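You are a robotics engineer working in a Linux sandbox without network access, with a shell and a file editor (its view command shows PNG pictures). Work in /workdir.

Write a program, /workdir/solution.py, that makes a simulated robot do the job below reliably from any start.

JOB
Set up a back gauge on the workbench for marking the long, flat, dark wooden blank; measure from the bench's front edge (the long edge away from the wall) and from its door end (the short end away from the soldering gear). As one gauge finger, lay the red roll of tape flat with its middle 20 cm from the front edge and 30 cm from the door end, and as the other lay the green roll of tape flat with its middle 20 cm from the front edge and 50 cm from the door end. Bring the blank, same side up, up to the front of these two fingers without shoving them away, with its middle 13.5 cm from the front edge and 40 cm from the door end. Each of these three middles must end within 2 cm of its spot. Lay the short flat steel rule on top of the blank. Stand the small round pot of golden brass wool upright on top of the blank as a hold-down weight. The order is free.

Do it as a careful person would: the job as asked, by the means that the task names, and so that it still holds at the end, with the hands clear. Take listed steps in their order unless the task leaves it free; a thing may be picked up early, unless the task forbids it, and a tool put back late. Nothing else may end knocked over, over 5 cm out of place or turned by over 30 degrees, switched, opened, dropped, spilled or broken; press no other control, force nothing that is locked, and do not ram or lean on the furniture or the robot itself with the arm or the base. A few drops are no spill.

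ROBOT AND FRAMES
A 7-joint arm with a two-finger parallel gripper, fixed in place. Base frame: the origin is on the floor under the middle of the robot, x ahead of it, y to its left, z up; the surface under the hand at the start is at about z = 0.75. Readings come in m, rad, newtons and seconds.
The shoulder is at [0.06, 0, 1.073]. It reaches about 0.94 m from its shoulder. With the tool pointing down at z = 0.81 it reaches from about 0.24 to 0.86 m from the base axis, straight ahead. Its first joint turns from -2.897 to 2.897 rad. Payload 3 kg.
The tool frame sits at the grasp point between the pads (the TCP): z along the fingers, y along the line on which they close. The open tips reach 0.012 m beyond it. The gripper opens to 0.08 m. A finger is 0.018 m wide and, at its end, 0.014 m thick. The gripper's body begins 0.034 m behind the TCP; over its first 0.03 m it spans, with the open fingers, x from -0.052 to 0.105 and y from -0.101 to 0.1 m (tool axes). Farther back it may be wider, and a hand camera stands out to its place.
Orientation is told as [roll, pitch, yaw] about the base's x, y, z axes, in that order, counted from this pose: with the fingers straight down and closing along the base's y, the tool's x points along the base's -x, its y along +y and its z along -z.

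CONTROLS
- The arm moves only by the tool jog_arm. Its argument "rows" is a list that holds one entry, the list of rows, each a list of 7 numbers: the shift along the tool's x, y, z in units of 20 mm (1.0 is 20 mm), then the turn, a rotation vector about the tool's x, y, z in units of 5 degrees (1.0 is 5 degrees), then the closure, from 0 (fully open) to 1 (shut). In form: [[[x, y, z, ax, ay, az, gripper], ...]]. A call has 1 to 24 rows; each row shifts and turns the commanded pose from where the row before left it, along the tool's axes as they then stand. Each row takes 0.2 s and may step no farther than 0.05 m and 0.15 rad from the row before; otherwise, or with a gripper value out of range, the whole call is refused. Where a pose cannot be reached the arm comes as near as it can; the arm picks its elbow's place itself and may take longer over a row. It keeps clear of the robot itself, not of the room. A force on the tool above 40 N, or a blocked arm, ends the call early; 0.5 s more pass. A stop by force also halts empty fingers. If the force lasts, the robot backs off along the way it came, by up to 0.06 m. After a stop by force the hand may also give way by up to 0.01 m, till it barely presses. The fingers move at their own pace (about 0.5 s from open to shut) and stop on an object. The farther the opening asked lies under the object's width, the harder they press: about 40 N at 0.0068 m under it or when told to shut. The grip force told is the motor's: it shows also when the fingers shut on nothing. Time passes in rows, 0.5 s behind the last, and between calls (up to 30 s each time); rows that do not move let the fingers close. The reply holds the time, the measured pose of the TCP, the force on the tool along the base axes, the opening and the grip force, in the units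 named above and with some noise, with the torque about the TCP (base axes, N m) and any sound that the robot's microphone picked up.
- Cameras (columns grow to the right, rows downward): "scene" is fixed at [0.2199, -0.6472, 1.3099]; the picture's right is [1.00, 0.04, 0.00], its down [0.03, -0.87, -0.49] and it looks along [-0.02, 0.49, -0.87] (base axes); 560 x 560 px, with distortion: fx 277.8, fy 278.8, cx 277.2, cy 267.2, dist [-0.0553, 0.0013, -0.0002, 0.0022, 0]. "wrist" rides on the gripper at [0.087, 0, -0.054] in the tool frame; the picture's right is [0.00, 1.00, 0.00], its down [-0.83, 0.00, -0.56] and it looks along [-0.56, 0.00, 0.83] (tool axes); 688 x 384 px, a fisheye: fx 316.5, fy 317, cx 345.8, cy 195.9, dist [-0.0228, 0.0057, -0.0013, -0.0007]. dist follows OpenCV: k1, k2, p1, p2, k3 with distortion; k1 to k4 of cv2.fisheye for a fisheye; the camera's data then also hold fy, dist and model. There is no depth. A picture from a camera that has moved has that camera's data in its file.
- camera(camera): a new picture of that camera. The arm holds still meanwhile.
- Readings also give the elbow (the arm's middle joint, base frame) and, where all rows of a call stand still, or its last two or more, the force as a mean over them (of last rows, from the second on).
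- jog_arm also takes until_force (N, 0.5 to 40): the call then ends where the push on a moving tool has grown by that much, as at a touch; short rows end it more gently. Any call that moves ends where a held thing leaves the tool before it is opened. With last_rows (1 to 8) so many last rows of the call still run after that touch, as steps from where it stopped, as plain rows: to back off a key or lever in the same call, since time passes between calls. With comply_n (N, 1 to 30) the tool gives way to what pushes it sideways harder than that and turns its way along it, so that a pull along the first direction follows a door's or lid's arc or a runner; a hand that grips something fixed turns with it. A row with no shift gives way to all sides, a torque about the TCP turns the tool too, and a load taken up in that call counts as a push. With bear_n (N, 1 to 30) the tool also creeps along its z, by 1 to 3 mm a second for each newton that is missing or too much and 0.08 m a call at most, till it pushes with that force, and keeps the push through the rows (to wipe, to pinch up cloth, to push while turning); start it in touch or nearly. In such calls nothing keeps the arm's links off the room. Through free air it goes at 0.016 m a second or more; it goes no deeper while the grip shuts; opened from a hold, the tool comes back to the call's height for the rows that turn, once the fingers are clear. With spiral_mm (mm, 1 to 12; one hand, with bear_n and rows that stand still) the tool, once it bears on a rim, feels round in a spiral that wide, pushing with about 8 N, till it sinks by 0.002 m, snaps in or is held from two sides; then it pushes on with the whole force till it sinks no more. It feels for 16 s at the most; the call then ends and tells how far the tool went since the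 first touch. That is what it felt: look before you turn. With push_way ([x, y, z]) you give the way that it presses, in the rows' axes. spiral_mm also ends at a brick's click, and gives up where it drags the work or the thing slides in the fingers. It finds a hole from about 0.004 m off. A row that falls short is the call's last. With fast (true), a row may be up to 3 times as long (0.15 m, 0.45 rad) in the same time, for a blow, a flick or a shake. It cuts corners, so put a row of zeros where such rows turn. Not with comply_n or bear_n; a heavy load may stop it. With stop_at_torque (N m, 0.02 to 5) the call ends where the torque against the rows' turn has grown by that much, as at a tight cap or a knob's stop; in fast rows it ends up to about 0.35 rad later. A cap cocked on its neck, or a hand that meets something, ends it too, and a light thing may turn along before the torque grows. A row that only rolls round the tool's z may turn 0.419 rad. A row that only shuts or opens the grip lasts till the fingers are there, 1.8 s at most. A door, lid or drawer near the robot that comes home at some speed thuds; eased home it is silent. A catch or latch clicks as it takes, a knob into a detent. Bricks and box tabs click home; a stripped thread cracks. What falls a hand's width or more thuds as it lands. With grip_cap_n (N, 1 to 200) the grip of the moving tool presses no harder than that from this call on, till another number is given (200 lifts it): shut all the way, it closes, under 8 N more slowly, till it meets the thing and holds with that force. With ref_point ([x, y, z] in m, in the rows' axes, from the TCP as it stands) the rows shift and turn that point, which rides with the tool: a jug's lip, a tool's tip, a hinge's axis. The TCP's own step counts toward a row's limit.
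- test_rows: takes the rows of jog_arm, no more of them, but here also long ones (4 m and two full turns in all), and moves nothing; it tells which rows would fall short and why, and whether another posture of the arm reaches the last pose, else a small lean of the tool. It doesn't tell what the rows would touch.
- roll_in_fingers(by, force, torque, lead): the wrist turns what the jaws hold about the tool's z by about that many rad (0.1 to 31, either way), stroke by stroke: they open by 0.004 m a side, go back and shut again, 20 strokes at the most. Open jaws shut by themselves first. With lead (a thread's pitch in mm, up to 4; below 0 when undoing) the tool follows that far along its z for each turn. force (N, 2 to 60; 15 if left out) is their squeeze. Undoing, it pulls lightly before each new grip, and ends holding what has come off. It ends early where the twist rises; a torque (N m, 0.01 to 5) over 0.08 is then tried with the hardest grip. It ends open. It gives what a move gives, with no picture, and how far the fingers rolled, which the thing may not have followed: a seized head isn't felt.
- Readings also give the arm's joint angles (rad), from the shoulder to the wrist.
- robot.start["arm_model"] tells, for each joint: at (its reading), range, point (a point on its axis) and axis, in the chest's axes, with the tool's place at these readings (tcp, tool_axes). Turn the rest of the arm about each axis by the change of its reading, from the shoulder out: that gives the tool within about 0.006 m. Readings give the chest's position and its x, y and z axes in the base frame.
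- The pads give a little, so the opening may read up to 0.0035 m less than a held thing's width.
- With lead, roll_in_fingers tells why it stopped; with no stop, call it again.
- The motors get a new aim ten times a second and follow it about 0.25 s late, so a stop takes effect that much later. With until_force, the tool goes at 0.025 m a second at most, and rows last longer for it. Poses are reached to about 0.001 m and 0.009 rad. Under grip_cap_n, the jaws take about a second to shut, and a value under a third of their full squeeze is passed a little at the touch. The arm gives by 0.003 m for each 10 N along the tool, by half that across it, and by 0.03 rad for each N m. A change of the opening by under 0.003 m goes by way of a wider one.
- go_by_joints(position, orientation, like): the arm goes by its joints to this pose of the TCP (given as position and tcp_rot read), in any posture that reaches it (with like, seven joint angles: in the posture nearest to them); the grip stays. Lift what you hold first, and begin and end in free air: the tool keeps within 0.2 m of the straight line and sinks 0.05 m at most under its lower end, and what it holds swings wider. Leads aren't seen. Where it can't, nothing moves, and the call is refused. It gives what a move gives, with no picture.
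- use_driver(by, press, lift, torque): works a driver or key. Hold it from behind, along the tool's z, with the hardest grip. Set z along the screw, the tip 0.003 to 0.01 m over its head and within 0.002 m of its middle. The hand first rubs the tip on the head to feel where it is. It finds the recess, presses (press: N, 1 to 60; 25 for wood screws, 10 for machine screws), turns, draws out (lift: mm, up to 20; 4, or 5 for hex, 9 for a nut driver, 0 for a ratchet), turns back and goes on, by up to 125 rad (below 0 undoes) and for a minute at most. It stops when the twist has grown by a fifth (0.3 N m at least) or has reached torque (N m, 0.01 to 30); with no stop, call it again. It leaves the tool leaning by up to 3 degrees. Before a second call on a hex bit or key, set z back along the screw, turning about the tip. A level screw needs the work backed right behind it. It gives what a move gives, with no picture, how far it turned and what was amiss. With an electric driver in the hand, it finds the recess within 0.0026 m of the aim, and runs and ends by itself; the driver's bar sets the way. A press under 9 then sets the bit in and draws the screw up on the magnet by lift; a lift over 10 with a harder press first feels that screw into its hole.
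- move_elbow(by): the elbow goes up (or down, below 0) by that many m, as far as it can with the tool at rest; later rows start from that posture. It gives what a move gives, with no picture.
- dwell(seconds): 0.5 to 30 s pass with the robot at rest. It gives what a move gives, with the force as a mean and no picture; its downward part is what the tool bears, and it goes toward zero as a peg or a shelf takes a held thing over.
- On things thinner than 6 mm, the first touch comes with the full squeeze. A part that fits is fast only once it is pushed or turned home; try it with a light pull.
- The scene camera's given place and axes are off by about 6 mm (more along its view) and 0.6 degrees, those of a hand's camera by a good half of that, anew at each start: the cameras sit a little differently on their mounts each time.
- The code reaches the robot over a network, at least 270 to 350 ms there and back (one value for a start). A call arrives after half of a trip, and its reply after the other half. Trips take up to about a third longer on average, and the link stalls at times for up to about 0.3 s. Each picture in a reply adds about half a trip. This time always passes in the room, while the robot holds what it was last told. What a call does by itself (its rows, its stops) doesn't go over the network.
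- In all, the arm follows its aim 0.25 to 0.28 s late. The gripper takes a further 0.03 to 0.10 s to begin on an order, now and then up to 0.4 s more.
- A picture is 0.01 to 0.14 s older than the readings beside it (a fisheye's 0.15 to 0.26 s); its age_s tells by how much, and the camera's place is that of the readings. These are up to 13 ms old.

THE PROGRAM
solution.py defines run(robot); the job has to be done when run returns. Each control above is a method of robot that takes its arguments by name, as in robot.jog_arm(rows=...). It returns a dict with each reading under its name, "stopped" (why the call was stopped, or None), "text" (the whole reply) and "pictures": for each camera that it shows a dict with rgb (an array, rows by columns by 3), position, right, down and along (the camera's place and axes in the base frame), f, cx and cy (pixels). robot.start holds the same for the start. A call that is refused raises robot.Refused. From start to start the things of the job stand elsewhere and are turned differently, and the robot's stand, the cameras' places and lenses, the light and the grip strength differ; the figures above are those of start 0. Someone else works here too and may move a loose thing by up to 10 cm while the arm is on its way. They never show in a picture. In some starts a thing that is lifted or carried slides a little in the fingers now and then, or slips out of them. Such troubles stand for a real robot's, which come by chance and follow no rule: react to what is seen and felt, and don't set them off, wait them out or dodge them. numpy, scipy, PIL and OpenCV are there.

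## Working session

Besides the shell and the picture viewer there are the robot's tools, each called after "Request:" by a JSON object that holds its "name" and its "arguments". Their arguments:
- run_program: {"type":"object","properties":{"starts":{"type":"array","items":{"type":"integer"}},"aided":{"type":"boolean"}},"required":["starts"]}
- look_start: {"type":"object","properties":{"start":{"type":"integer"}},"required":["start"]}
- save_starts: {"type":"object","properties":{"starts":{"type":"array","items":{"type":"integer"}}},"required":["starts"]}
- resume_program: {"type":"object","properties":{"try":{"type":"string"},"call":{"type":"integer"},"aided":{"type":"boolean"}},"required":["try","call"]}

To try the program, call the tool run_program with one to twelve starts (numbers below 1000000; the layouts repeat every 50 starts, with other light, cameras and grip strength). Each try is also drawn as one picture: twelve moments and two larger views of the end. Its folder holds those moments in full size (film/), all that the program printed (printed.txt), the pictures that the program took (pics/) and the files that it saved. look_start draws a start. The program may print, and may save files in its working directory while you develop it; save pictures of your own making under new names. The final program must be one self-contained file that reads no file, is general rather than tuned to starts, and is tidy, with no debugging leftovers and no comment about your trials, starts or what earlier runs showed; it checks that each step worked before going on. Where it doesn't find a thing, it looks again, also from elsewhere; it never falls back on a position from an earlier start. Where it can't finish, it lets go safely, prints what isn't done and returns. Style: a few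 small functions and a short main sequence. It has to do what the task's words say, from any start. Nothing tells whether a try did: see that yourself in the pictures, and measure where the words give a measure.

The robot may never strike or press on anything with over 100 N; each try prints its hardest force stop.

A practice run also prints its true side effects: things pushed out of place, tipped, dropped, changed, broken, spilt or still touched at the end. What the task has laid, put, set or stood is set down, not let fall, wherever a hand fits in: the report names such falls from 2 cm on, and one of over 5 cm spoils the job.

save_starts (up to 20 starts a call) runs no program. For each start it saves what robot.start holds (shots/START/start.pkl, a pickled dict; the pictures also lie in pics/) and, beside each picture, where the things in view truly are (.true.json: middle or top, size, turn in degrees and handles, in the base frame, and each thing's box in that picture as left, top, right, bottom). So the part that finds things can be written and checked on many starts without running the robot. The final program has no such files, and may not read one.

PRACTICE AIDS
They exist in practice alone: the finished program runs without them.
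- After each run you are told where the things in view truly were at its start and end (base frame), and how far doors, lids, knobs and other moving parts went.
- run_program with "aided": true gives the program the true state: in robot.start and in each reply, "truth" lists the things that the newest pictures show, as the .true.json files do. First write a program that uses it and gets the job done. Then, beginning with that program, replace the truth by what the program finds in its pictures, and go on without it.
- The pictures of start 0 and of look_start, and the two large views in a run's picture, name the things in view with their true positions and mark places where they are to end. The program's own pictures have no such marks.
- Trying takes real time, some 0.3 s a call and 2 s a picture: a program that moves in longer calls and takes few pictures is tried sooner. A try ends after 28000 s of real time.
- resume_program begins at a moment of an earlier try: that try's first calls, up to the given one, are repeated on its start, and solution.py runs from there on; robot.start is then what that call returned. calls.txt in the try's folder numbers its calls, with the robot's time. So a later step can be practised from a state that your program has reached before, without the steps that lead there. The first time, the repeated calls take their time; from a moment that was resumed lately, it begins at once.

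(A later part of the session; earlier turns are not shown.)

View /workdir/dev/m.png

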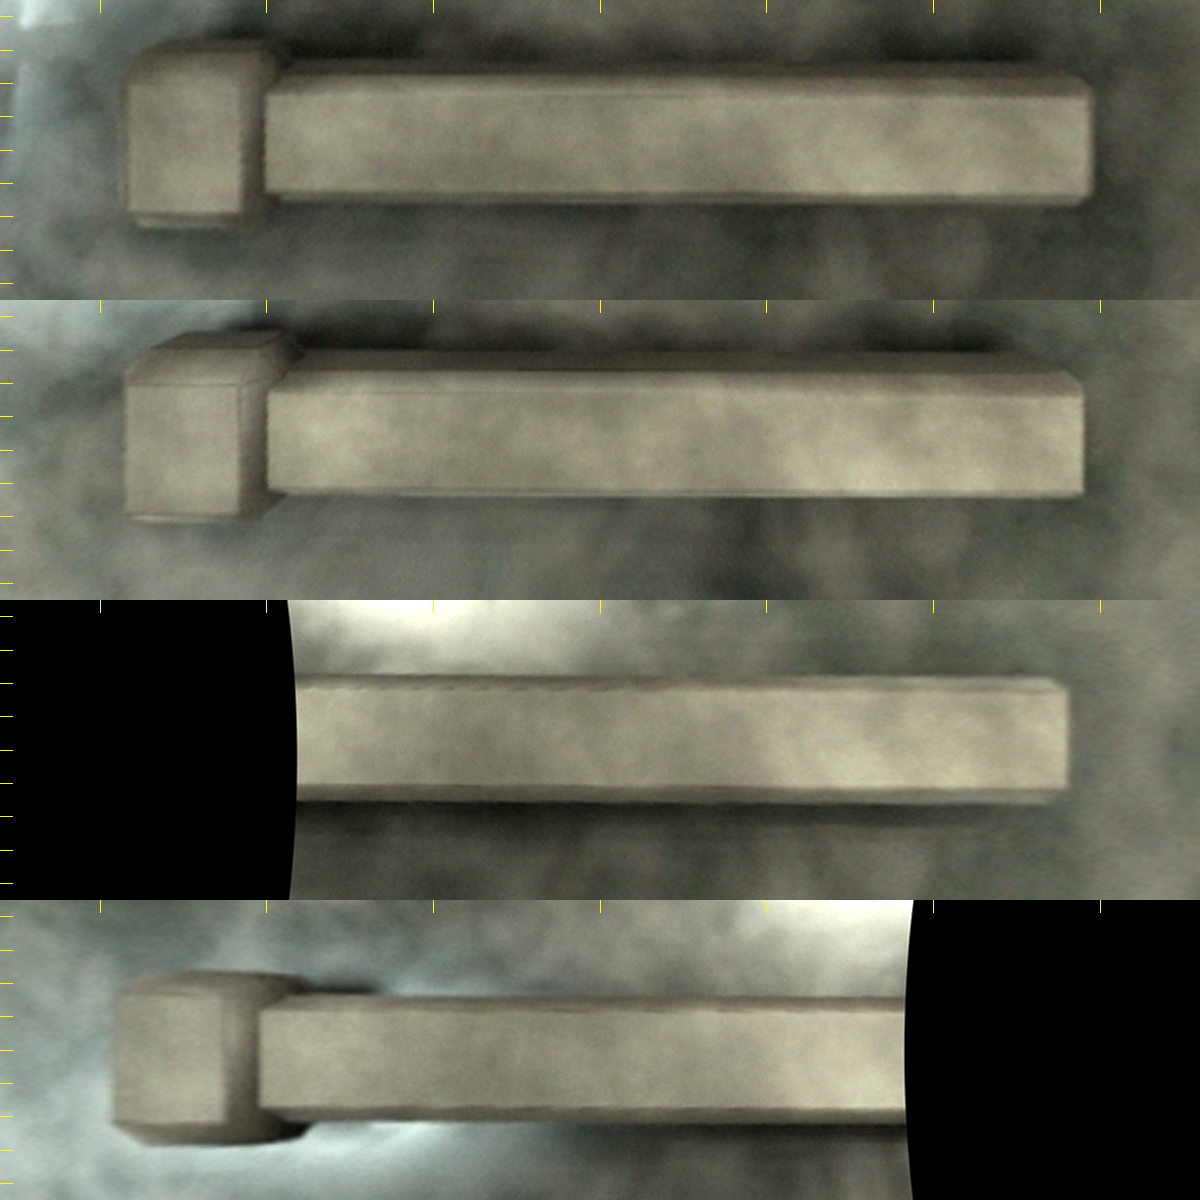

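```bash
cd /workdir; cat > solution.py <<'E'
import numpy as np, time
from scipy.spatial.transform import Rotation as Rot
np.set_printoptions(precision=4,suppress=True,linewidth=200)
R0=np.diag([-1.,1.,-1.])
def rot(heading,lean=0.): return Rot.from_euler('ZY',[heading,-lean]).as_matrix()@R0
class Arm:
    def __init__(s,robot): s.robot=robot; s.r=robot.start; s.grip=0.
    @property
    def p(s): return np.array(s.r['position'],float)
    @property
    def R(s): return Rot.from_euler('xyz',s.r['tcp_rot']).as_matrix()@R0
    def show(s,tag,p=None):
        r=s.r;print(tag,r['time'],r['stopped'],s.p if p is None else s.p-p,r['tcp_rot'],'F',r['wrist_force'],r['ft_torque'],r['finger_gap'],r['finger_force'],list(r['pictures']))
    def move(s,p,heading=None,lean=0.,step=0.045,**kw):
        if heading is None: heading=s.h
        s.h=heading
        p=np.array(p,float);p0,Rs=s.p,s.R
        def unwrap(h,q):
            a=np.arctan2(q[1],q[0]-0.06);return a+(h-a+2.35)%(2*np.pi)-2.35
        h0=unwrap(s.r['tcp_rot'][2],p0);h1=unwrap(heading,p);l0=-s.r['tcp_rot'][1]
        n=int(max(1,np.ceil(np.linalg.norm(p-p0)/step),np.ceil(np.hypot(h1-h0,lean-l0)/0.13)))
        rows=[];pp,RR=p0,Rs
        for k in range(1,n+1):
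            t=k/n;q=p0+(p-p0)*t;Q=rot(h0+(h1-h0)*t,l0+(lean-l0)*t)
            rows.append([*(RR.T@(q-pp)/0.02),*(Rot.from_matrix(RR.T@Q).as_rotvec()/np.radians(5)),s.grip]);pp,RR=q,Q
        for k in range(0,n,24):
            s.r=s.robot.jog_arm(rows=[[[float(x) for x in r] for r in rows[k:k+24]]],**kw)
        s.show('move',p)
    def jaws(s,gap,n=1,**kw):
        s.grip=1-gap/0.08;s.r=s.robot.jog_arm(rows=[[[0,0,0,0,0,0,s.grip]]*n],**kw);s.show('jaws')
def run(robot):
    a=Arm(robot);T=robot.start['truth']
    b=[t for t in T if t['name']=='workbench front'][0]
    y=np.radians(b['yaw']);u=np.array([np.cos(y),np.sin(y),0]);v=np.array([-u[1],u[0],0]);Z=np.array([0,0,1.])
    o=np.array(b['top'])-0.52*u-0.13*v
    W=lambda U,V,h:o+U*u+V*v+[0,0,h]
    def where(name,k=0):
        c=np.array([t for t in T if t['name']==name][k]['centre']);c[2]=0.75;return c
    def carry(src,h,hd,dst,hd2,top,gap=0.08,slide=0*u):
        a.grip=1-gap/0.08
        a.move(src+Z*0.1,hd);robot.camera(camera='wrist')
        a.move(src+Z*(h+0.03));a.move(src+Z*h,step=0.005,until_force=6)
        a.jaws(0);robot.camera(camera='wrist')
        if slide.any(): a.move(src+slide+Z*(h+0.001),step=0.005)
        a.move(src+slide+Z*(h+0.04),step=0.015);a.r=robot.dwell(seconds=0.5);a.show('dwell');robot.camera(camera='wrist')
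        a.move(dst+Z*(h+0.04),hd2,step=0.03);a.move(dst+Z*(h+0.04));a.move(dst+Z*(h+top-0.01),step=0.002,until_force=3);print(a.p)
        a.jaws(gap);a.move(dst+Z*0.12,step=0.02);robot.camera(camera='wrist')
    p=W(0.5,0.2,0.15);a.move(p,y+np.pi/2)
    a.r=robot.dwell(seconds=1);a.show('dwell',p);a.jaws(0.08);a.show('zero',p);a.move(p);a.move(p);a.move(p)
    carry(where('insulating tape',0),0.016,y+np.pi/4,W(0.3,0.2,0),y+np.pi/2,0)
    carry(where('insulating tape',1),0.016,y+np.pi/2,W(0.5,0.2,0),y+np.pi/2,0)
    carry(where('dark timber offcut')-0.015*u,0.018,y+np.pi,W(0.385,0.135,0),y+np.pi,0,gap=0.07)
    carry(where('brass wool tip cleaner'),0.022,y,W(0.36,0.135,0),y,0.02,slide=-0.03*u)
    c=where('steel rule');a.grip=0.5
    a.move(c+Z*0.08,y);a.move(c+Z*0.025);a.move(c+Z*0.005,step=0.002,until_force=4);print(a.p)
    robot.camera(camera='wrist')
    a.jaws(0.04,3,bear_n=6);a.jaws(0,5,bear_n=6);robot.camera(camera='wrist')
    a.move(c+Z*0.055,step=0.01);robot.camera(camera='wrist')
    d=W(0.47,0.135,0);a.move(d+Z*0.055,step=0.03);a.move(d+Z*0.055);a.move(d+Z*0.025,step=0.002,until_force=3);print(a.p)
    a.move(a.p+Z*0.001);a.jaws(0.035);a.move(d+Z*0.15,step=0.02);a.move(W(0.4,0.16,0.15),y+np.pi/2);robot.camera(camera='wrist')
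E
```

```text
(no output)
```

Request:
{"name": "run_program", "arguments": {"starts": [4], "aided": true}}

```text
start 4: the program ran to its end; ended at 152 s after 88 calls; force stops 1, the hardest at 40 N; side effects: none; picture: runs/005_start4/film.png
truly, at the start (base frame, m): insulating tape middle [0.389, 0.629, 0.759], turned -45.0 degrees; workbench front top [0.276, 0.46, 0.75], turned -45.0 degrees; insulating tape middle [0.318, 0.7, 0.759], turned -45.0 degrees; dark timber offcut middle [0.519, 0.118, 0.765], turned -45.0 degrees; steel rule middle [0.467, 0.58, 0.751], turned -45.0 degrees; brass wool tip cleaner middle [0.488, 0.516, 0.764], turned -45.0 degrees
truly, at the end (base frame, m): insulating tape middle [0.168, 0.663, 0.759], turned 0.0 degrees; workbench front top [0.276, 0.46, 0.75], turned -45.0 degrees; insulating tape middle [0.313, 0.526, 0.759], turned -45.0 degrees; dark timber offcut middle [0.517, 0.115, 0.765], turned -43.0 degrees; steel rule middle [0.245, 0.499, 0.751], turned -44.0 degrees; brass wool tip cleaner middle [0.167, 0.578, 0.763], turned -39.0 degrees; desoldering pump middle [0.316, 0.848, 0.759], turned 10.0 degrees; pump release button middle [0.335, 0.851, 0.771], slid to -0.0 (shut 0.0, open 0.002); tweezers leg middle [0.463, 0.76, 0.755], turned to -0.0 degrees (shut 0.0, open 4.0); steel tweezers middle [0.456, 0.751, 0.751], turned -128.0 degrees; pump plunger middle [0.358, 0.855, 0.763], slid to 0.034 (shut 0.0, open 0.036); blown fuse middle [0.437, 0.819, 0.756], turned 31.0 degrees; red test probe middle [0.524, 0.743, 0.755], turned -110.0 degrees; switcher chip middle [0.458, 0.84, 0.756], turned 31.0 degrees; black lead plug middle [0.583, 0.667, 0.789], turned -68.0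 degrees; player front panel middle [0.601, 0.562, 0.789], turned 40.0 degrees
truly, parts that move: tweezers leg turns from 0 (shut) to 4 (open) degrees: -0 at the start, -0 to -0 on the way, -0 at the end; pump release button slides from 0 (shut) to 2 (open) mm: -0 at the start, -0 to -0 on the way, -0 at the end; pump plunger slides from 0 (shut) to 36 (open) mm: 34 at the start, 34 to 34 on the way, 34 at the end; narrow ribbon cable turns from -12 (shut) to 80 (open) degrees: 2 at the start, 2 to 2 on the way, 2 at the end; meter dial turns from 0 (shut) to 180 (open) degrees: 90 at the start, 90 to 90 on the way, 90 at the end
 [0.0, -0.3, -1.4] [0.0, 0.05, -0.02] 0.0551 34.7 []
move 112.6 None [-0.001   0.0004 -0.0015] [0.002, 0.005, -0.783] F [-0.3, 0.5, -1.1] [-0.05, 0.0, -0.01] 0.0548 33.6 []
move 113.7 None [0.0008 0.0003 0.0015] [0.0, 0.005, -0.783] F [0.6, 0.5, -1.1] [-0.01, 0.01, -0.01] 0.0548 33.9 []
move 117.8 None [ 0.0019 -0.0005  0.0006] [0.004, -0.004, -0.783] F [0.4, 0.3, -0.4] [0.0, 0.04, 0.03] 0.0547 33.6 []
[0.1683 0.5762 0.7826]
jaws 119.0 None [0.1682 0.5762 0.7826] [-0.005, -0.006, -0.783] F [-0.2, 0.3, -0.9] [0.01, -0.01, -0.01] 0.0799 0.0 []
move 120.9 None [-0.0004 -0.0016  0.0012] [0.005, -0.002, -0.792] F [-0.6, -0.5, -1.1] [-0.01, -0.01, 0.02] 0.0799 0.1 []
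move 124.5 None [-0.003   0.0003 -0.0017] [0.0, 0.006, -0.787] F [0.1, 0.3, -0.9] [-0.03, 0.03, -0.01] 0.0397 0.0 []
move 125.7 None [ 0.001   0.002  -0.0008] [0.002, -0.005, -0.778] F [0.5, -0.5, -0.6] [-0.03, -0.01, 0.01] 0.0397 0.0 []
move 128.4 stopped in row 9: the force on the tool changed by as much as was asked; the commanded pose now lies on the row's line, as far along as the tool got [0.0013 0.0013 0.0073] [0.0, 0.0, -0.787] F [1.4, 0.4, 0.5] [-0.01, -0.01, 0.03] 0.0397 0.0 []
[0.4683 0.5813 0.7623]
jaws 130.4 None [0.4686 0.5814 0.7623] [0.0, 0.0, -0.787] F [-2.2, -3.0, 7.9] [-0.08, 0.05, 0.0] 0.0403 0.8 []
jaws 131.6 stopped in row 1: the force on the tool passed its limit at 40 N (the readings are from after the stop); the commanded pose is now the measured one [0.4685 0.581  0.7623] [0.0, 0.0, -0.787] F [-0.2, 0.1, 1.6] [0.03, -0.01, -0.01] 0.0354 0.1 []
move 134.8 None [ 0.0007 -0.0003 -0.0007] [0.0, 0.0, -0.787] F [0.0, -0.3, 1.1] [0.0, 0.03, -0.02] 0.0169 34.5 []
move 137.7 None [-0.0017  0.0017  0.    ] [0.0, -0.002, -0.789] F [0.3, 0.2, -0.5] [-0.04, 0.05, 0.03] 0.0169 35.3 []
move 138.8 None [0.0005 0.     0.0004] [0.0, 0.0, -0.778] F [0.3, -1.0, -0.9] [-0.01, -0.04, -0.01] 0.0169 35.1 []
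move 142.9 None [ 0.0026 -0.0022  0.    ] [-0.002, 0.0, -0.789] F [-0.4, 0.1, -0.2] [0.01, -0.01, 0.01] 0.0169 35.3 []
[0.2468 0.4967 0.775 ]
move 143.9 None [-0.0002  0.0002 -0.0008] [0.0, 0.0, -0.789] F [1.0, 0.9, 0.0] [-0.01, -0.01, -0.02] 0.0169 34.7 []
jaws 145.0 None [0.2465 0.4967 0.7761] [0.0, 0.0, -0.789] F [-0.7, 0.2, -0.2] [0.0, 0.0, -0.01] 0.035 0.1 []
move 147.3 None [-0.0017  0.0006 -0.0005] [0.002, 0.001, -0.78] F [-0.2, -0.1, 0.3] [0.01, -0.02, 0.01] 0.035 0.1 []
move 150.9 None [ 0.     -0.0007 -0.0003] [0.003, 0.002, 0.787] F [-1.4, 0.2, -0.2] [-0.04, 0.04, 0.03] 0.035 0.1 []
```

```bash
cd /workdir; sed -e 's/; the commanded pose now lies on the row.s line, as far along as the tool got//' -e 's/the force on the tool changed by as much as was asked/touch/' runs/005_start4/printed.txt | head -62 | cut -c1-170; ls runs/005_start4/pics/*.png | tr '\n' ' '
```

```text
move 2.1 None [-0.0028 -0.0001  0.0009] [-0.003, 0.002, 0.784] F [0.1, -0.8, 0.7] [0.0, -0.01, 0.01] 0.08 0.1 []
dwell 4.0 None [-0.0028 -0.0005  0.0009] [-0.002, -0.002, 0.789] F [0.8, 0.1, -0.3] [-0.01, 0.02, 0.0] 0.08 0.1 []
jaws 5.0 None [0.3085 0.5231 0.9009] [-0.002, -0.002, 0.789] F [-0.5, -0.6, 0.0] [-0.02, 0.01, -0.02] 0.08 0.0 []
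zero 5.0 None [-0.0029 -0.0005  0.0009] [-0.002, -0.002, 0.789] F [-0.5, -0.6, 0.0] [-0.02, 0.01, -0.02] 0.08 0.0 []
move 6.1 None [0.0004 0.0002 0.    ] [-0.002, 0.0, 0.78] F [0.3, -0.5, -1.1] [0.01, 0.02, 0.02] 0.08 0.1 []
move 7.2 None [ 0.0009 -0.0003  0.0002] [0.007, 0.0, 0.789] F [0.7, -0.8, 0.0] [0.02, 0.0, 0.01] 0.08 0.0 []
move 8.2 None [ 0.0004  0.0002 -0.0011] [-0.002, -0.002, 0.789] F [-0.9, 0.8, 0.7] [0.0, 0.0, -0.02] 0.08 0.0 []
move 10.5 None [0.0004 0.0012 0.0011] [-0.004, 0.003, -0.005] F [-0.2, 0.3, 0.7] [0.0, -0.02, 0.02] 0.08 0.0 []
move 12.3 None [-0.0018  0.0012 -0.0018] [0.002, 0.002, -0.005] F [0.5, -0.5, -0.3] [-0.01, 0.02, -0.01] 0.08 0.1 []
move 14.4 None [ 0.0036 -0.0023  0.0015] [0.0, 0.001, 0.004] F [-0.6, 0.6, -0.1] [-0.04, 0.01, -0.01] 0.08 0.1 []
jaws 16.2 None [0.3923 0.6266 0.7673] [0.0, 0.001, 0.004] F [0.5, -0.2, -0.8] [0.01, 0.01, 0.02] 0.0592 35.2 []
move 18.3 None [-0.0009  0.0005 -0.0014] [-0.002, 0.001, 0.006] F [-0.5, -0.5, -0.1] [0.01, 0.02, 0.01] 0.0592 35.1 []
dwell 19.7 None [0.3882 0.6295 0.8047] [0.0, 0.001, 0.006] F [-0.3, 0.1, -1.0] [0.0, 0.0, 0.0] 0.0592 35.1 []
move 22.7 None [-0.0002  0.0004 -0.0008] [-0.003, -0.003, 0.78] F [0.8, 0.3, 0.2] [-0.04, 0.03, 0.02] 0.0592 34.7 []
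move 23.8 None [-0.      0.0004  0.0002] [-0.003, -0.004, 0.787] F [0.2, -0.1, -0.3] [-0.02, -0.02, 0.0] 0.0592 35.2 []
move 30.4 stopped in row 2: touch [0.0009 0.0002 0.0114] [0.003, 0.007, 0.787] F [-0.5, -0.3, 0.9] [0.03, -0.02, -0.01] 0.0592 35.3 []
[0.1708 0.6653 0.7674]
jaws 31.7 None [0.1708 0.6653 0.7673] [0.003, 0.007, 0.787] F [1.2, -0.3, 0.8] [0.05, -0.01, 0.02] 0.0802 0.0 []
move 33.8 None [-0.0015  0.0033  0.0005] [-0.003, -0.002, 0.787] F [-0.8, 0.4, -0.7] [0.0, 0.0, 0.05] 0.0802 0.1 []
move 36.0 None [ 0.0019 -0.0026  0.    ] [0.005, 0.002, 0.784] F [-0.1, 0.0, 0.0] [-0.02, 0.0, -0.01] 0.0802 0.1 []
move 37.8 None [ 0.0004 -0.0025  0.0013] [-0.005, -0.005, 0.782] F [0.2, 0.2, -0.4] [-0.01, 0.01, 0.02] 0.0802 0.0 []
move 40.1 None [-0.0019  0.0015 -0.0016] [0.003, 0.004, 0.785] F [0.5, -0.6, 0.8] [-0.01, -0.01, 0.02] 0.0802 0.0 []
jaws 41.9 None [0.3163 0.7012 0.7647] [0.002, 0.002, 0.785] F [-0.4, 0.0, 0.0] [-0.03, 0.0, 0.02] 0.0613 34.9 []
move 44.0 None [ 0.0027 -0.0019  0.0015] [0.002, 0.002, 0.785] F [-0.1, -0.3, -0.5] [-0.04, 0.01, 0.01] 0.0613 35.0 []
dwell 45.4 None [0.3208 0.6981 0.8073] [0.002, 0.002, 0.785] F [-0.8, 0.6, 0.8] [0.01, 0.02, 0.04] 0.0613 35.4 []
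move 48.0 None [-0.0028 -0.0003 -0.0015] [-0.005, -0.002, 0.785] F [-0.2, 0.7, -0.5] [0.0, -0.01, 0.0] 0.0613 35.4 []
move 49.1 None [0.0003 0.0006 0.0007] [0.003, 0.0, 0.785] F [0.1, 0.1, -0.9] [-0.02, 0.0, -0.01] 0.0613 34.8 []
move 56.0 stopped in row 2: touch [0.0015 0.0024 0.0086] [0.002, 0.0, 0.785] F [0.7, 0.5, 1.1] [-0.05, 0.01, 0.01] 0.0613 34.4 []
[0.3129 0.526  0.7646]
jaws 57.2 None [0.3123 0.5253 0.7647] [0.002, 0.0, 0.785] F [-0.1, -0.2, -0.5] [-0.01, -0.02, 0.06] 0.08 0.1 []
move 59.3 None [-0.0027 -0.0006  0.0009] [0.002, 0.0, 0.785] F [-1.2, 0.8, 0.0] [0.03, 0.0, -0.01] 0.08 0.0 []
move 64.1 None [ 0.0052  0.0041 -0.002 ] [0.0, 0.002, 2.361] F [0.8, 0.6, -0.1] [-0.02, 0.02, 0.03] 0.0701 0.1 []
move 66.0 None [-0.0008 -0.0022  0.0014] [-0.004, 0.002, 2.351] F [-0.3, -1.0, 0.0] [0.0, -0.02, 0.0] 0.0701 0.0 []
move 69.2 None [-0.0008 -0.0001  0.0008] [0.005, 0.004, 2.362] F [0.5, 0.2, -0.2] [-0.06, -0.01, 0.01] 0.0701 0.0 []
jaws 71.0 None [0.508  0.1281 0.7686] [0.005, 0.004, 2.36] F [-0.1, -1.4, -0.4] [0.05, 0.01, -0.07] 0.0399 34.9 []
move 73.1 None [ 0.0006 -0.0002  0.0008] [-0.005, -0.004, 2.351] F [0.4, 0.3, 0.8] [0.0, 0.04, -0.01] 0.0317 0.0 []
dwell 74.4 None [0.5088 0.1283 0.8076] [-0.005, -0.004, 2.351] F [0.1, 0.3, 0.2] [-0.02, 0.0, -0.02] 0.0 18.4 []
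move 76.0 stopped in row 1: the held thing left the tool; the commanded pose is now the measured one [ 0.3242 -0.4302 -0.0004] [-0.005, -0.004, 2.351] F [-0.7, 1.1, 0.1] 
move 79.2 None [0.0007 0.0007 0.0021] [-0.002, 0.003, 2.354] F [1.2, 0.2, 0.1] [0.01, 0.01, -0.01] 0.0 18.5 []
move 86.2 stopped in row 2: touch [ 0.0005 -0.001   0.0042] [-0.002, 0.0, 2.356] F [-0.4, -0.8, 0.5] [-0.02, -0.03, -0.03] 0.0 18.3 []
[0.1846 0.558  0.7622]
jaws 87.7 None [0.1847 0.558  0.7623] [-0.002, 0.0, 2.356] F [0.3, -1.0, 0.3] [-0.02, 0.03, 0.02] 0.0699 0.1 []
move 89.8 None [-0.0005  0.0013 -0.0001] [0.003, 0.0, 2.354] F [-0.2, 0.0, 0.0] [0.01, -0.01, -0.02] 0.0699 0.1 []
move 97.1 None [-0.0006 -0.0004  0.0006] [0.002, 0.005, -0.784] F [-0.5, -0.2, -0.5] [0.06, 0.0, 0.0] 0.0798 0.1 []
move 98.9 None [0.0018 0.0028 0.0008] [-0.003, 0.005, -0.78] F [-0.1, 0.2, 0.2] [0.02, 0.02, 0.01] 0.0798 0.1 []
move 101.2 None [-0.0005 -0.0021 -0.002 ] [-0.002, -0.004, -0.79] F [0.1, 0.9, -0.5] [0.01, 0.02, 0.02] 0.0798 0.0 []
jaws 103.3 None [0.4873 0.5138 0.7702] [-0.003, -0.004, -0.79] F [-0.6, -0.6, 0.8] [-0.01, -0.02, 0.03] 0.0551 34.8 []
move 106.2 None [ 0.0005 -0.0004 -0.0004] [0.005, -0.003, -0.782] F [0.3, 0.0, -1.5] [0.01, -0.01, -0.04] 0.0551 35.2 []
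move 107.7 None [ 0.     -0.0014  0.0003] [-0.002, -0.004, -0.791] F [-0.1, 0.1, -1.6] [-0.02, 0.0, -0.02] 0.0551 34.0 []
dwell 109.0 None [0.4667 0.5359 0.8122] [-0.002, -0.004, -0.791] F [0.0, -0.3, -1.4] [0.0, 0.05, -0.02] 0.0551 34.7 []
move 112.6 None [-0.001   0.0004 -0.0015] [0.002, 0.005, -0.783] F [-0.3, 0.5, -1.1] [-0.05, 0.0, -0.01] 0.0548 33.6 []
move 113.7 None [0.0008 0.0003 0.0015] [0.0, 0.005, -0.783] F [0.6, 0.5, -1.1] [-0.01, 0.01, -0.01] 0.0548 33.9 []
move 117.8 None [ 0.0019 -0.0005  0.0006] [0.004, -0.004, -0.783] F [0.4, 0.3, -0.4] [0.0, 0.04, 0.03] 0.0547 33.6 []
[0.1683 0.5762 0.7826]
jaws 119.0 None [0.1682 0.5762 0.7826] [-0.005, -0.006, -0.783] F [-0.2, 0.3, -0.9] [0.01, -0.01, -0.01] 0.0799 0.0 []
move 120.9 None [-0.0004 -0.0016  0.0012] [0.005, -0.002, -0.792] F [-0.6, -0.5, -1.1] [-0.01, -0.01, 0.02] 0.0799 0.1 []
move 124.5 None [-0.003   0.0003 -0.0017] [0.0, 0.006, -0.787] F [0.1, 0.3, -0.9] [-0.03, 0.03, -0.01] 0.0397 0.0 []
move 125.7 None [ 0.001   0.002  -0.0008] [0.002, -0.005, -0.778] F [0.5, -0.5, -0.6] [-0.03, -0.01, 0.01] 0.0397 0.0 []
move 128.4 stopped in row 9: touch [0.0013 0.0013 0.0073] [0.0, 0.0, -0.787] F [1.4, 0.4, 0.5] [-0.01, -0.01, 0.03] 0.0397 0.0 []
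[0.4683 0.5813 0.7623]
jaws 130.4 None [0.4686 0.5814 0.7623] [0.0, 0.0, -0.787] F [-2.2, -3.0, 7.9] [-0.08, 0.05, 0.0] 0.0403 0.8 []
jaws 131.6 stopped in row 1: the force on the tool passed its limit at 40 N (the readings are from after the stop); the commanded pose is now the measured one [0.4685 0.5
runs/005_start4/pics/000_scene.png runs/005_start4/pics/000_wrist.png runs/005_start4/pics/010_wrist.png runs/005_start4/pics/015_wrist.png runs/005_start4/pics/018_wrist.png runs/005_start4/pics/027_wrist.png runs/005_start4/pics/030_wrist.png runs/005_start4/pics/035_wrist.png runs/005_start4/pics/038_wrist.png runs/005_start4/pics/047_wrist.png runs/005_start4/pics/050_wrist.png runs/005_start4/pics/055_wrist.png runs/005_start4/pics/058_wrist.png runs/005_start4/pics/067_wrist.png runs/005_start4/pics/072_wrist.png runs/005_start4/pics/077_wrist.png runs/005_start4/pics/082_wrist.png runs/005_start4/pics/089_wrist.png runs/005_start4/pics/094_wrist.png runs/005_start4/pics/098_wrist.png runs/005_start4/pics/100_wrist.png runs/005_start4/pics/110_wrist.png 
```

View /workdir/runs/005_start4/film.png

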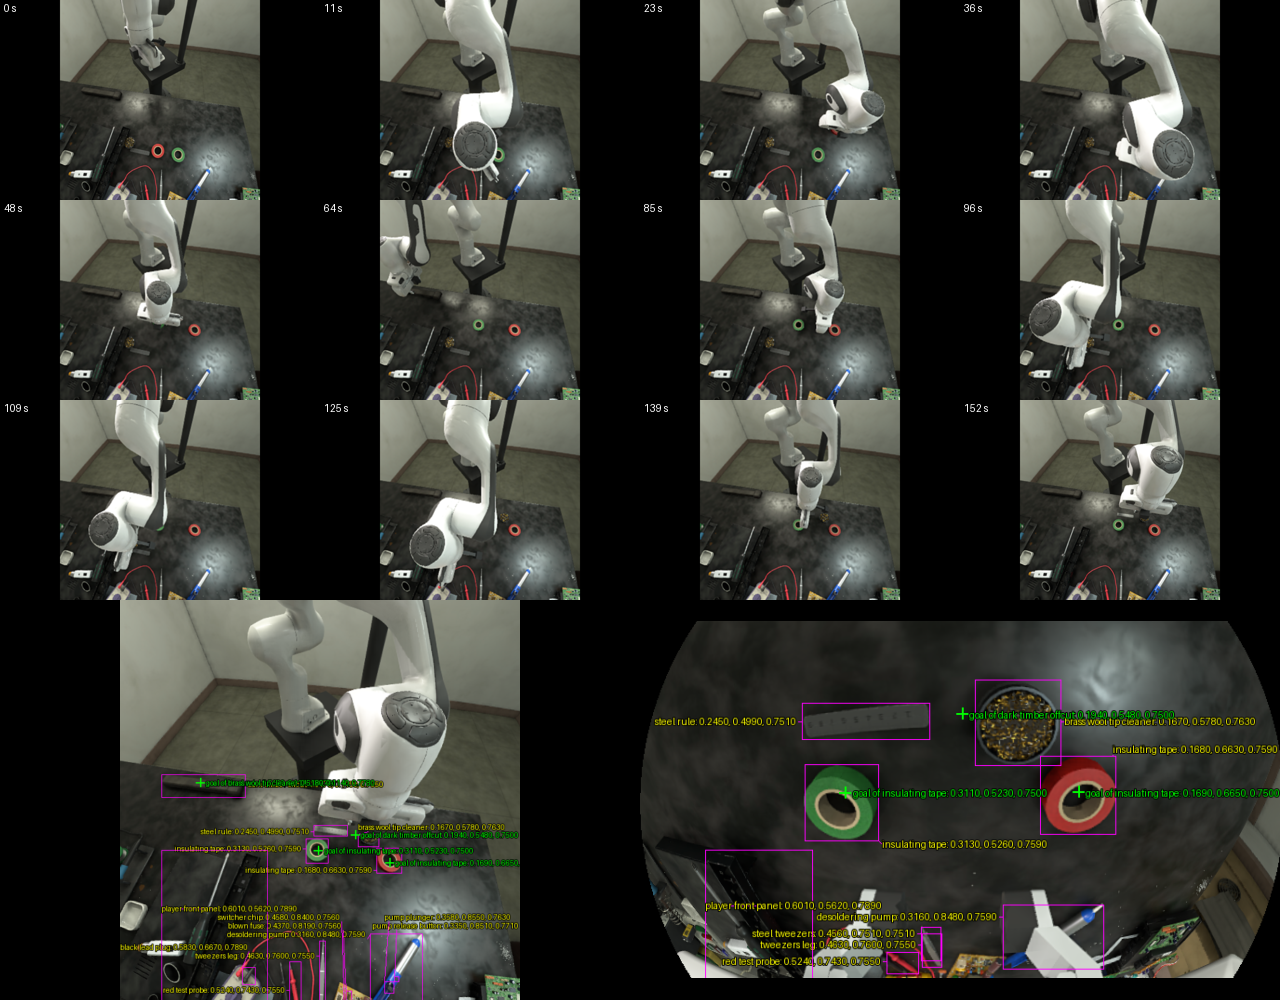

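```bash
cd /workdir; P=runs/005_start4/pics; python3 - <<'E'
import cv2,numpy as np
P='runs/005_start4/pics/'
ims=[cv2.imread(P+f'{n:03d}_wrist.png') for n in (50,55,58,15,77,82,98,100)]
ims=[(255*(i/255.)**0.6).astype('u1') for i in ims]
cv2.imwrite('dev/m.png',cv2.resize(np.vstack([np.hstack(ims[k:k+2]) for k in range(0,8,2)]),None,fx=.85,fy=.85,interpolation=cv2.INTER_AREA))
E
sed -n 28,40p runs/005_start4/calls.txt | cut -c1-150
```

```text
28 42.3 s camera
29 44.0 s jog_arm
30 45.4 s dwell
31 45.7 s camera
32 48.0 s jog_arm
33 49.1 s jog_arm
34 54.6 s jog_arm
35 56.0 s jog_arm
36 57.2 s jog_arm
37 59.3 s jog_arm
38 59.7 s camera
39 64.1 s jog_arm
40 64.5 s camera
```

View /workdir/dev/m.png

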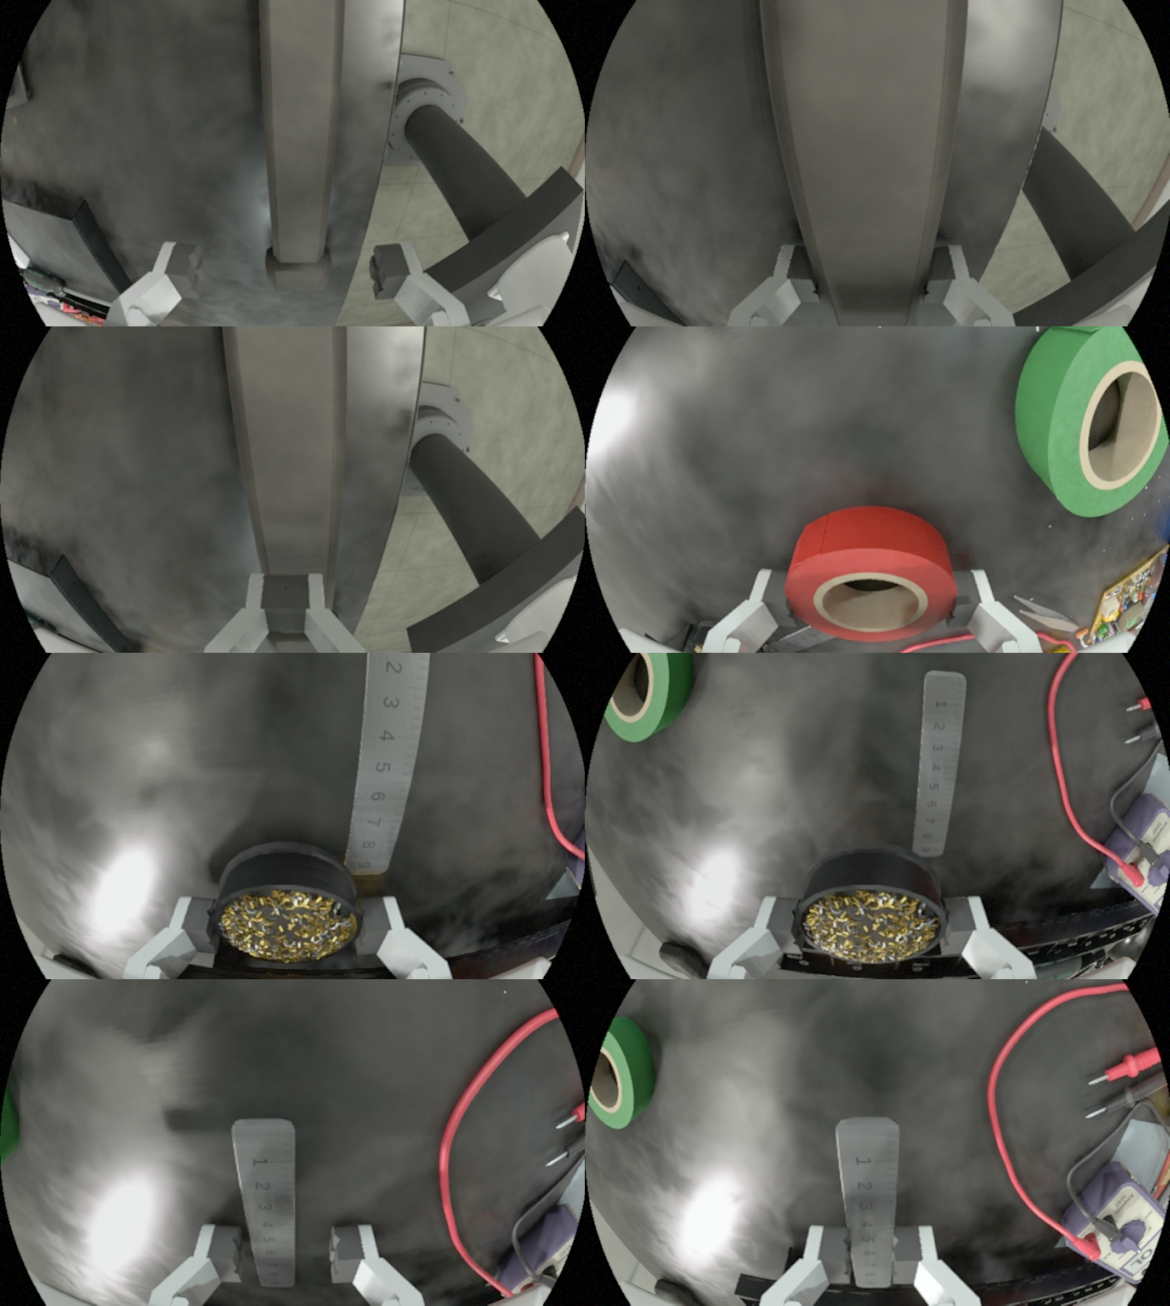

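```bash
cd /workdir; python3 - <<'E'
s=open('solution.py').read()
head=s[:s.index('def run(')]
head=head.replace("r=s.r;print(tag,r['time'],r['stopped'],","r=s.r;print(tag,r['time'],(r['stopped'] or '')[:45],").replace("        s.show('move',p)","            if s.r['stopped']: break\n        s.show('move',p)")
open('dev/head.py','w').write(head)
open('solution.py','w').write(head+'''
def run(robot):
    a=Arm(robot)
    y=np.radians(-45);u=np.array([np.cos(y),np.sin(y),0]);v=np.array([-u[1],u[0],0]);Z=np.array([0,0,1.])
    o=np.array([0.276,0.46,0.75])-0.52*u-0.13*v
    W=lambda U,V,h:o+U*u+V*v+[0,0,h]
    c=np.array([0.519,0.118,0.75])
    a.grip=1
    for du in(0.1,0.0,-0.06):
        a.move(c+du*u+Z*0.05,y+np.pi);a.move(c+du*u+Z*0.02,step=0.002,until_force=3);print('top',du,a.p[2]-0.762);a.move(a.p+Z*0.02)
    a.jaws(0.07)
    for h,du in((0.018,-0.015),(0.015,-0.015),(0.015,-0.025),(0.015,-0.005)):
        print('== try',h,du)
        p=c+du*u
        a.move(p+Z*0.05,y+np.pi);a.move(p+Z*h,step=0.005,until_force=6)
        a.jaws(0)
        for dz in(0.01,0.04):
            a.move(p+Z*(h+dz),step=0.01)
        a.r=robot.dwell(seconds=3);a.show('dwell');r=robot.camera(camera='wrist');print([t for t in r['truth'] if 'dark' in t['name']])
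        a.move(p+Z*(h-0.004),step=0.003,until_force=5);a.jaws(0.07);a.move(p+Z*0.05)
''')
E
```

```text
(no output)
```

Request:
{"name": "resume_program", "arguments": {"try": "runs/005_start4", "call": 40, "aided": true}}

```text
start 4: the program ran to its end; ended at 150 s after 50 calls; force stops 0; side effects: none; picture: runs/006_start4/film.png
truly, at the start (base frame, m): insulating tape middle [0.389, 0.629, 0.759], turned -45.0 degrees; workbench front top [0.276, 0.46, 0.75], turned -45.0 degrees; insulating tape middle [0.318, 0.7, 0.759], turned -45.0 degrees; dark timber offcut middle [0.519, 0.118, 0.765], turned -45.0 degrees; steel rule middle [0.467, 0.58, 0.751], turned -45.0 degrees; brass wool tip cleaner middle [0.488, 0.516, 0.764], turned -45.0 degrees
truly, at the end (base frame, m): insulating tape middle [0.168, 0.662, 0.759], turned 0.0 degrees; workbench front top [0.276, 0.46, 0.75], turned -45.0 degrees; insulating tape middle [0.312, 0.525, 0.759], turned -45.0 degrees; dark timber offcut middle [0.52, 0.118, 0.765], turned -45.0 degrees; steel rule middle [0.467, 0.58, 0.751], turned -45.0 degrees; brass wool tip cleaner middle [0.488, 0.516, 0.764], turned -45.0 degrees; soldering iron middle [0.794, 0.292, 0.789], turned 45.0 degrees; solder reel middle [0.823, 0.218, 0.761], turned 45.0 degrees; iron stand middle [0.802, 0.3, 0.779], turned -45.0 degrees; iron cord middle [0.892, 0.155, 0.755]; cleaning dish middle [0.8, 0.402, 0.76], turned -45.0 degrees; player top cover middle [0.677, 0.507, 0.765], turned -50.0 degrees; large cross screwdriver middle [0.6, 0.495, 0.795], turned -133.0 degrees; player front panel middle [0.601, 0.562, 0.789], turned 40.0 degrees
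truly, parts that move: tweezers leg turns from 0 (shut) to 4 (open) degrees: -0 at the start, -0 to -0 on the way, -0 at the end; pump release button slides from 0 (shut) to 2 (open) mm: -0 at the start, -0 to -0 on the way, -0 at the end; pump plunger slides from 0 (shut) to 36 (open) mm: 34 at the start, 34 to 34 on the way, 34 at the end; narrow ribbon cable turns from -12 (shut) to 80 (open) degrees: 2 at the start, 2 to 2 on the way, 2 at the end
.1] [-0.02, -0.02, -0.01] 0.0698 0.1 []
== try 0.015 -0.025
move 114.4  [ 0.0008  0.0006 -0.0007] [0.004, -0.002, 2.358] F [-0.1, -0.6, 1.5] [0.0, -0.01, -0.02] 0.0698 0.0 []
move 116.7  [-0.     -0.0019  0.0002] [-0.005, 0.004, 2.356] F [0.0, 0.9, 0.0] [-0.01, 0.02, -0.02] 0.0698 0.1 []
jaws 118.2  [0.5014 0.1339 0.7654] [-0.005, 0.004, 2.356] F [-0.9, -1.1, 3.4] [0.05, 0.06, 0.01] 0.0402 35.2 []
move 119.2  [-0.0002  0.     -0.0011] [0.007, -0.004, 2.349] F [-0.7, -1.2, -3.2] [0.02, -0.03, -0.01] 0.0402 35.1 []
move 120.9  [-0.0007  0.0001  0.0009] [-0.003, 0.003, 2.358] F [0.2, 0.4, -4.2] [0.04, -0.02, 0.0] 0.0402 34.2 []
dwell 124.8  [0.5007 0.1359 0.8057] [-0.003, 0.003, 2.358] F [0.6, 0.1, -3.6] [0.01, 0.04, 0.02] 0.0402 35.8 []
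[{'name': 'dark timber offcut', 'centre': [0.519, 0.118, 0.805], 'size': [0.303, 0.055, 0.03], 'yaw': -44.0, 'tilt': 0, 'foot_top_z': [0.79, 0.821]}]
move 129.3 stopped in row 15: the force on the tool chan [0.0006 0.0003 0.0043] [-0.003, 0.003, 2.358] F [-0.2, 1.3, -1.8] [0.11, 0.18, 0.0] 0.0402 34.8 []
jaws 130.5  [0.5012 0.1364 0.7656] [-0.001, -0.005, 2.358] F [-0.7, 0.6, 0.0] [0.02, 0.01, 0.02] 0.0698 0.0 []
move 131.6  [0.0003 0.0014 0.0007] [-0.006, 0.004, 2.358] F [0.2, 0.9, 0.8] [-0.04, -0.02, 0.0] 0.0698 0.1 []
== try 0.015 -0.005
move 132.8  [ 0.0011 -0.0017 -0.0009] [0.007, -0.005, 2.356] F [0.4, 0.0, -0.8] [0.03, 0.02, -0.03] 0.0698 0.1 []
move 135.1  [-0.0008 -0.0003 -0.0012] [-0.003, 0.003, 2.356] F [-0.2, -0.4, 0.8] [0.01, -0.01, 0.0] 0.0698 0.1 []
jaws 136.3  [0.5137 0.1217 0.764 ] [-0.002, 0.002, 2.356] F [-0.7, -1.0, 0.9] [-0.18, 0.01, 0.01] 0.0398 35.5 []
move 137.6  [ 0.0005 -0.0001  0.0014] [-0.003, 0.005, 2.356] F [0.2, -0.1, -3.6] [-0.07, -0.03, -0.04] 0.0398 34.7 []
move 139.1  [ 0.0003 -0.0008 -0.0003] [0.007, 0.0, 2.356] F [0.6, 0.6, -3.7] [-0.05, -0.04, 0.01] 0.0398 34.6 []
dwell 142.9  [0.5158 0.1209 0.8044] [0.007, 0.0, 2.356] F [0.0, 0.2, -3.1] [-0.06, -0.07, 0.05] 0.0398 34.8 []
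[{'name': 'dark timber offcut', 'centre': [0.52, 0.117, 0.805], 'size': [0.303, 0.055, 0.03], 'yaw': -45.0, 'tilt': 0, 'foot_top_z': [0.79, 0.821]}]
move 147.9 stopped in row 15: the force on the tool chan [0.0004 0.0001 0.0031] [-0.002, -0.001, 2.356] F [0.0, 0.2, -2.9] [-0.05, -0.05, 0.03] 0.0398 35.2 []
jaws 149.1  [0.5161 0.1216 0.7642] [-0.002, 0.0, 2.356] F [-0.1, -0.9, 0.4] [0.05, 0.0, 0.0] 0.0701 0.1 []
move 150.2  [ 0.0006 -0.0008 -0.0022] [-0.002, 0.0, 2.356] F [0.5, 0.1, 0.1] [0.0, -0.04, 0.01] 0.0701 0.0 []
```

```bash
cd /workdir; grep -E "top |==|dwell|dark" runs/006_start4/printed.txt | cut -c1-170 | head -9; python3 - <<'E'
head=open('dev/head.py').read()
open('solution.py','w').write(head+'''
def run(robot):
    a=Arm(robot)
    y=np.radians(-45);u=np.array([np.cos(y),np.sin(y),0]);v=np.array([-u[1],u[0],0]);Z=np.array([0,0,1.])
    c=np.array([0.467,0.58,0.75])
    for k,(back,off,dh) in enumerate(((0,0,0),(0,0.004,0.1),(0.0003,-0.003,0),(0.0006,0,0),(0,0,0.4),(0.0003,0.003,0),(0,0,0))):
        print('== try',back,off,dh)
        a.grip=0.55;p=c+off*v
        a.move(p+Z*0.03,y+dh);a.move(p+Z*0.017);a.move(p+Z*0.008,step=0.001,until_force=3);print(a.p)
        if back: 
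            a.r=robot.jog_arm(rows=[[[0,0,-back/0.02,0,0,0,a.grip]]]);a.show('back')
        a.jaws(0)
        a.move(a.p+Z*0.03,y,step=0.01);a.move(c+Z*0.04);a.r=robot.dwell(seconds=2);a.show('dwell');r=robot.camera(camera='wrist');print([(t['centre'],t['yaw'],t['tilt']) for t in r['truth'] if 'rule' in t['name']])
        a.move(c+Z*0.017);a.move(c+Z*0.008,step=0.001,until_force=3);a.move(a.p+Z*0.001);a.jaws(0.036);a.move(c+Z*0.03)
''')
E
```

```text
top 0.1 0.02529999999999999
top 0.0 0.0252
top -0.06 0.02529999999999999
== try 0.018 -0.015
dwell 91.0  [0.5092 0.128  0.8094] [0.004, -0.003, 2.349] F [0.0, -0.8, 0.4] [0.05, 0.02, 0.0] 0.0 24.8 []
[{'name': 'dark timber offcut', 'centre': [0.52, 0.12, 0.765], 'size': [0.303, 0.055, 0.03], 'yaw': -43.0, 'tilt': 0, 'foot_top_z': [0.75, 0.78]}]
== try 0.015 -0.015
dwell 106.5  [0.5082 0.1298 0.8052] [0.002, 0.006, 2.356] F [-1.2, -0.7, -3.5] [-0.02, -0.02, 0.03] 0.0406 35.1 []
[{'name': 'dark timber offcut', 'centre': [0.52, 0.119, 0.806], 'size': [0.303, 0.055, 0.03], 'yaw': -43.0, 'tilt': 1, 'foot_top_z': [0.79, 0.823]}]
```

Request:
{"name": "resume_program", "arguments": {"try": "runs/005_start4", "call": 71, "aided": true}}

```text
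start 4: the program ran to its end; ended at 257 s after 94 calls; force stops 0; side effects: none; picture: runs/007_start4/film.png
truly, at the start (base frame, m): insulating tape middle [0.389, 0.629, 0.759], turned -45.0 degrees; workbench front top [0.276, 0.46, 0.75], turned -45.0 degrees; insulating tape middle [0.318, 0.7, 0.759], turned -45.0 degrees; dark timber offcut middle [0.519, 0.118, 0.765], turned -45.0 degrees; steel rule middle [0.467, 0.58, 0.751], turned -45.0 degrees; brass wool tip cleaner middle [0.488, 0.516, 0.764], turned -45.0 degrees
truly, at the end (base frame, m): insulating tape middle [0.168, 0.662, 0.759], turned 0.0 degrees; workbench front top [0.276, 0.46, 0.75], turned -45.0 degrees; insulating tape middle [0.312, 0.525, 0.759], turned -45.0 degrees; dark timber offcut middle [0.384, 0.293, 0.765], turned -47.0 degrees; steel rule middle [0.471, 0.575, 0.759], turned -45.0 degrees; brass wool tip cleaner middle [0.489, 0.515, 0.763], turned -48.0 degrees; player front panel middle [0.601, 0.562, 0.789], turned 40.0 degrees; red lead plug middle [0.59, 0.65, 0.789], turned -68.0 degrees; black lead plug middle [0.583, 0.667, 0.789], turned -68.0 degrees; large cross screwdriver middle [0.6, 0.495, 0.795], turned -133.0 degrees; tweezers leg middle [0.463, 0.76, 0.755], turned to -0.0 degrees (shut 0.0, open 4.0); steel tweezers middle [0.456, 0.751, 0.751], turned -128.0 degrees; black test probe middle [0.542, 0.734, 0.755], turned -110.0 degrees; red test probe middle [0.524, 0.743, 0.755], turned -110.0 degrees; meter dial middle [0.623, 0.683, 0.796], turned to 90.0 degrees (shut 0.0, open 180.0); red test lead middle [0.545, 0.75, 0.763]
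truly, parts that move: tweezers leg turns from 0 (shut) to 4 (open) degrees: -0 at the start, -0 to -0 on the way, -0 at the end; meter dial turns from 0 (shut) to 180 (open) degrees: 90 at the start, 90 to 90 on the way, 90 at the end; narrow ribbon cable turns from -12 (shut) to 80 (open) degrees: 2 at the start, 2 to 2 on the way, 2 at the end; pump release button slides from 0 (shut) to 2 (open) mm: -0 at the start, -0 to -0 on the way, -0 at the end; pump plunger slides from 0 (shut) to 36 (open) mm: 34 at the start, 34 to 34 on the way, 34 at the end; wide ribbon cable turns from -12 (shut) to 80 (open) degrees: -0 at the start, -0 to -0 on the way, -0 at the end
0.0, -0.789] F [-0.8, -0.1, -1.2] [-0.01, 0.0, 0.01] 0.0009 34.9 []
move 226.6  [-0.0017 -0.0013  0.0006] [0.002, 0.0, -0.78] F [-0.5, 0.1, 0.1] [0.02, 0.0, 0.01] 0.0009 34.9 []
move 227.6  [ 0.0007 -0.0001  0.0003] [0.002, 0.0, -0.789] F [-0.3, -0.7, 0.1] [-0.01, -0.01, 0.0] 0.0009 35.1 []
dwell 230.5  [0.4677 0.5799 0.7904] [0.0, 0.0, -0.789] F [0.5, 0.7, -0.3] [-0.01, 0.01, -0.01] 0.0009 34.6 []
[([0.469, 0.578, 0.787], -45.0, 90)]
move 232.1  [0.0009 0.     0.0013] [0.0, 0.0, -0.791] F [0.2, -0.3, -1.0] [0.0, 0.0, 0.0] 0.0009 35.4 []
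move 234.8 stopped in row 9: the force on the tool chang [ 0.     -0.0014  0.0045] [0.0, 0.0, -0.782] F [-0.5, -0.1, 0.5] [0.0, 0.03, 0.02] 0.0009 35.2 []
move 235.9  [ 0.0007  0.0009 -0.0002] [0.0, 0.0, -0.782] F [1.1, -0.1, 0.6] [-0.05, 0.02, 0.02] 0.0009 34.8 []
jaws 237.2  [0.4677 0.5796 0.7633] [0.0, 0.0, -0.782] F [0.0, -0.2, -0.7] [-0.01, 0.02, -0.01] 0.0357 0.0 []
move 238.2  [-0.001   0.      0.0007] [0.0, 0.0, -0.791] F [0.3, -0.2, 0.6] [0.01, -0.01, 0.01] 0.0357 0.0 []
== try 0 0 0
move 239.3  [ 0.0009 -0.0004 -0.0006] [0.0, 0.0, -0.782] F [-0.7, 0.8, 0.3] [-0.02, -0.03, -0.04] 0.0357 0.1 []
move 240.4  [ 0.0002 -0.0005 -0.0001] [0.0, 0.0, -0.782] F [-0.8, 0.6, 0.0] [-0.02, 0.05, 0.02] 0.0357 0.0 []
move 242.8 stopped in row 8: the force on the tool chang [-0.0014  0.0005  0.0044] [0.0, 0.0, -0.79] F [0.9, 0.0, -0.3] [-0.01, 0.01, -0.01] 0.0357 0.1 []
[0.4656 0.5805 0.7624]
jaws 244.1  [0.4655 0.5807 0.7624] [0.0, 0.0, -0.79] F [0.3, 0.0, -0.3] [-0.01, -0.01, -0.02] 0.0007 34.5 []
move 245.8  [-0.0006  0.0002 -0.002 ] [0.0, 0.0, -0.78] F [-0.2, 0.3, 0.6] [0.0, 0.02, 0.03] 0.0007 34.7 []
move 246.9  [0.0005 0.0009 0.0008] [0.0, 0.0, -0.789] F [1.2, -0.1, -0.4] [-0.05, 0.01, -0.01] 0.0007 35.0 []
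dwell 249.7  [0.4676 0.5808 0.7907] [0.0, 0.0, -0.789] F [-0.2, -0.2, 0.3] [0.0, 0.01, 0.01] 0.0007 34.8 []
[([0.471, 0.577, 0.788], -45.0, 90)]
move 251.3  [ 0.0004 -0.0001  0.0003] [0.0, 0.0, -0.789] F [0.3, -0.4, 0.4] [0.01, -0.03, 0.04] 0.0007 35.1 []
move 253.7 stopped in row 8: the force on the tool chang [ 0.0003 -0.0016  0.0044] [0.0, 0.0, -0.78] F [0.1, 0.7, -0.2] [-0.02, 0.02, 0.02] 0.0007 35.2 []
move 254.7  [ 0.0001  0.     -0.0001] [0.0, 0.0, -0.789] F [0.3, 0.0, 0.6] [-0.01, 0.0, 0.0] 0.0007 34.9 []
jaws 256.0  [0.4679 0.5778 0.7632] [0.0, 0.0, -0.789] F [-0.6, 0.0, 0.1] [0.02, 0.0, 0.0] 0.0356 0.1 []
move 257.1  [0.0002 0.0006 0.    ] [0.0, 0.0, -0.789] F [-0.5, -0.1, 0.2] [-0.05, 0.0, -0.01] 0.0356 0.1 []
```

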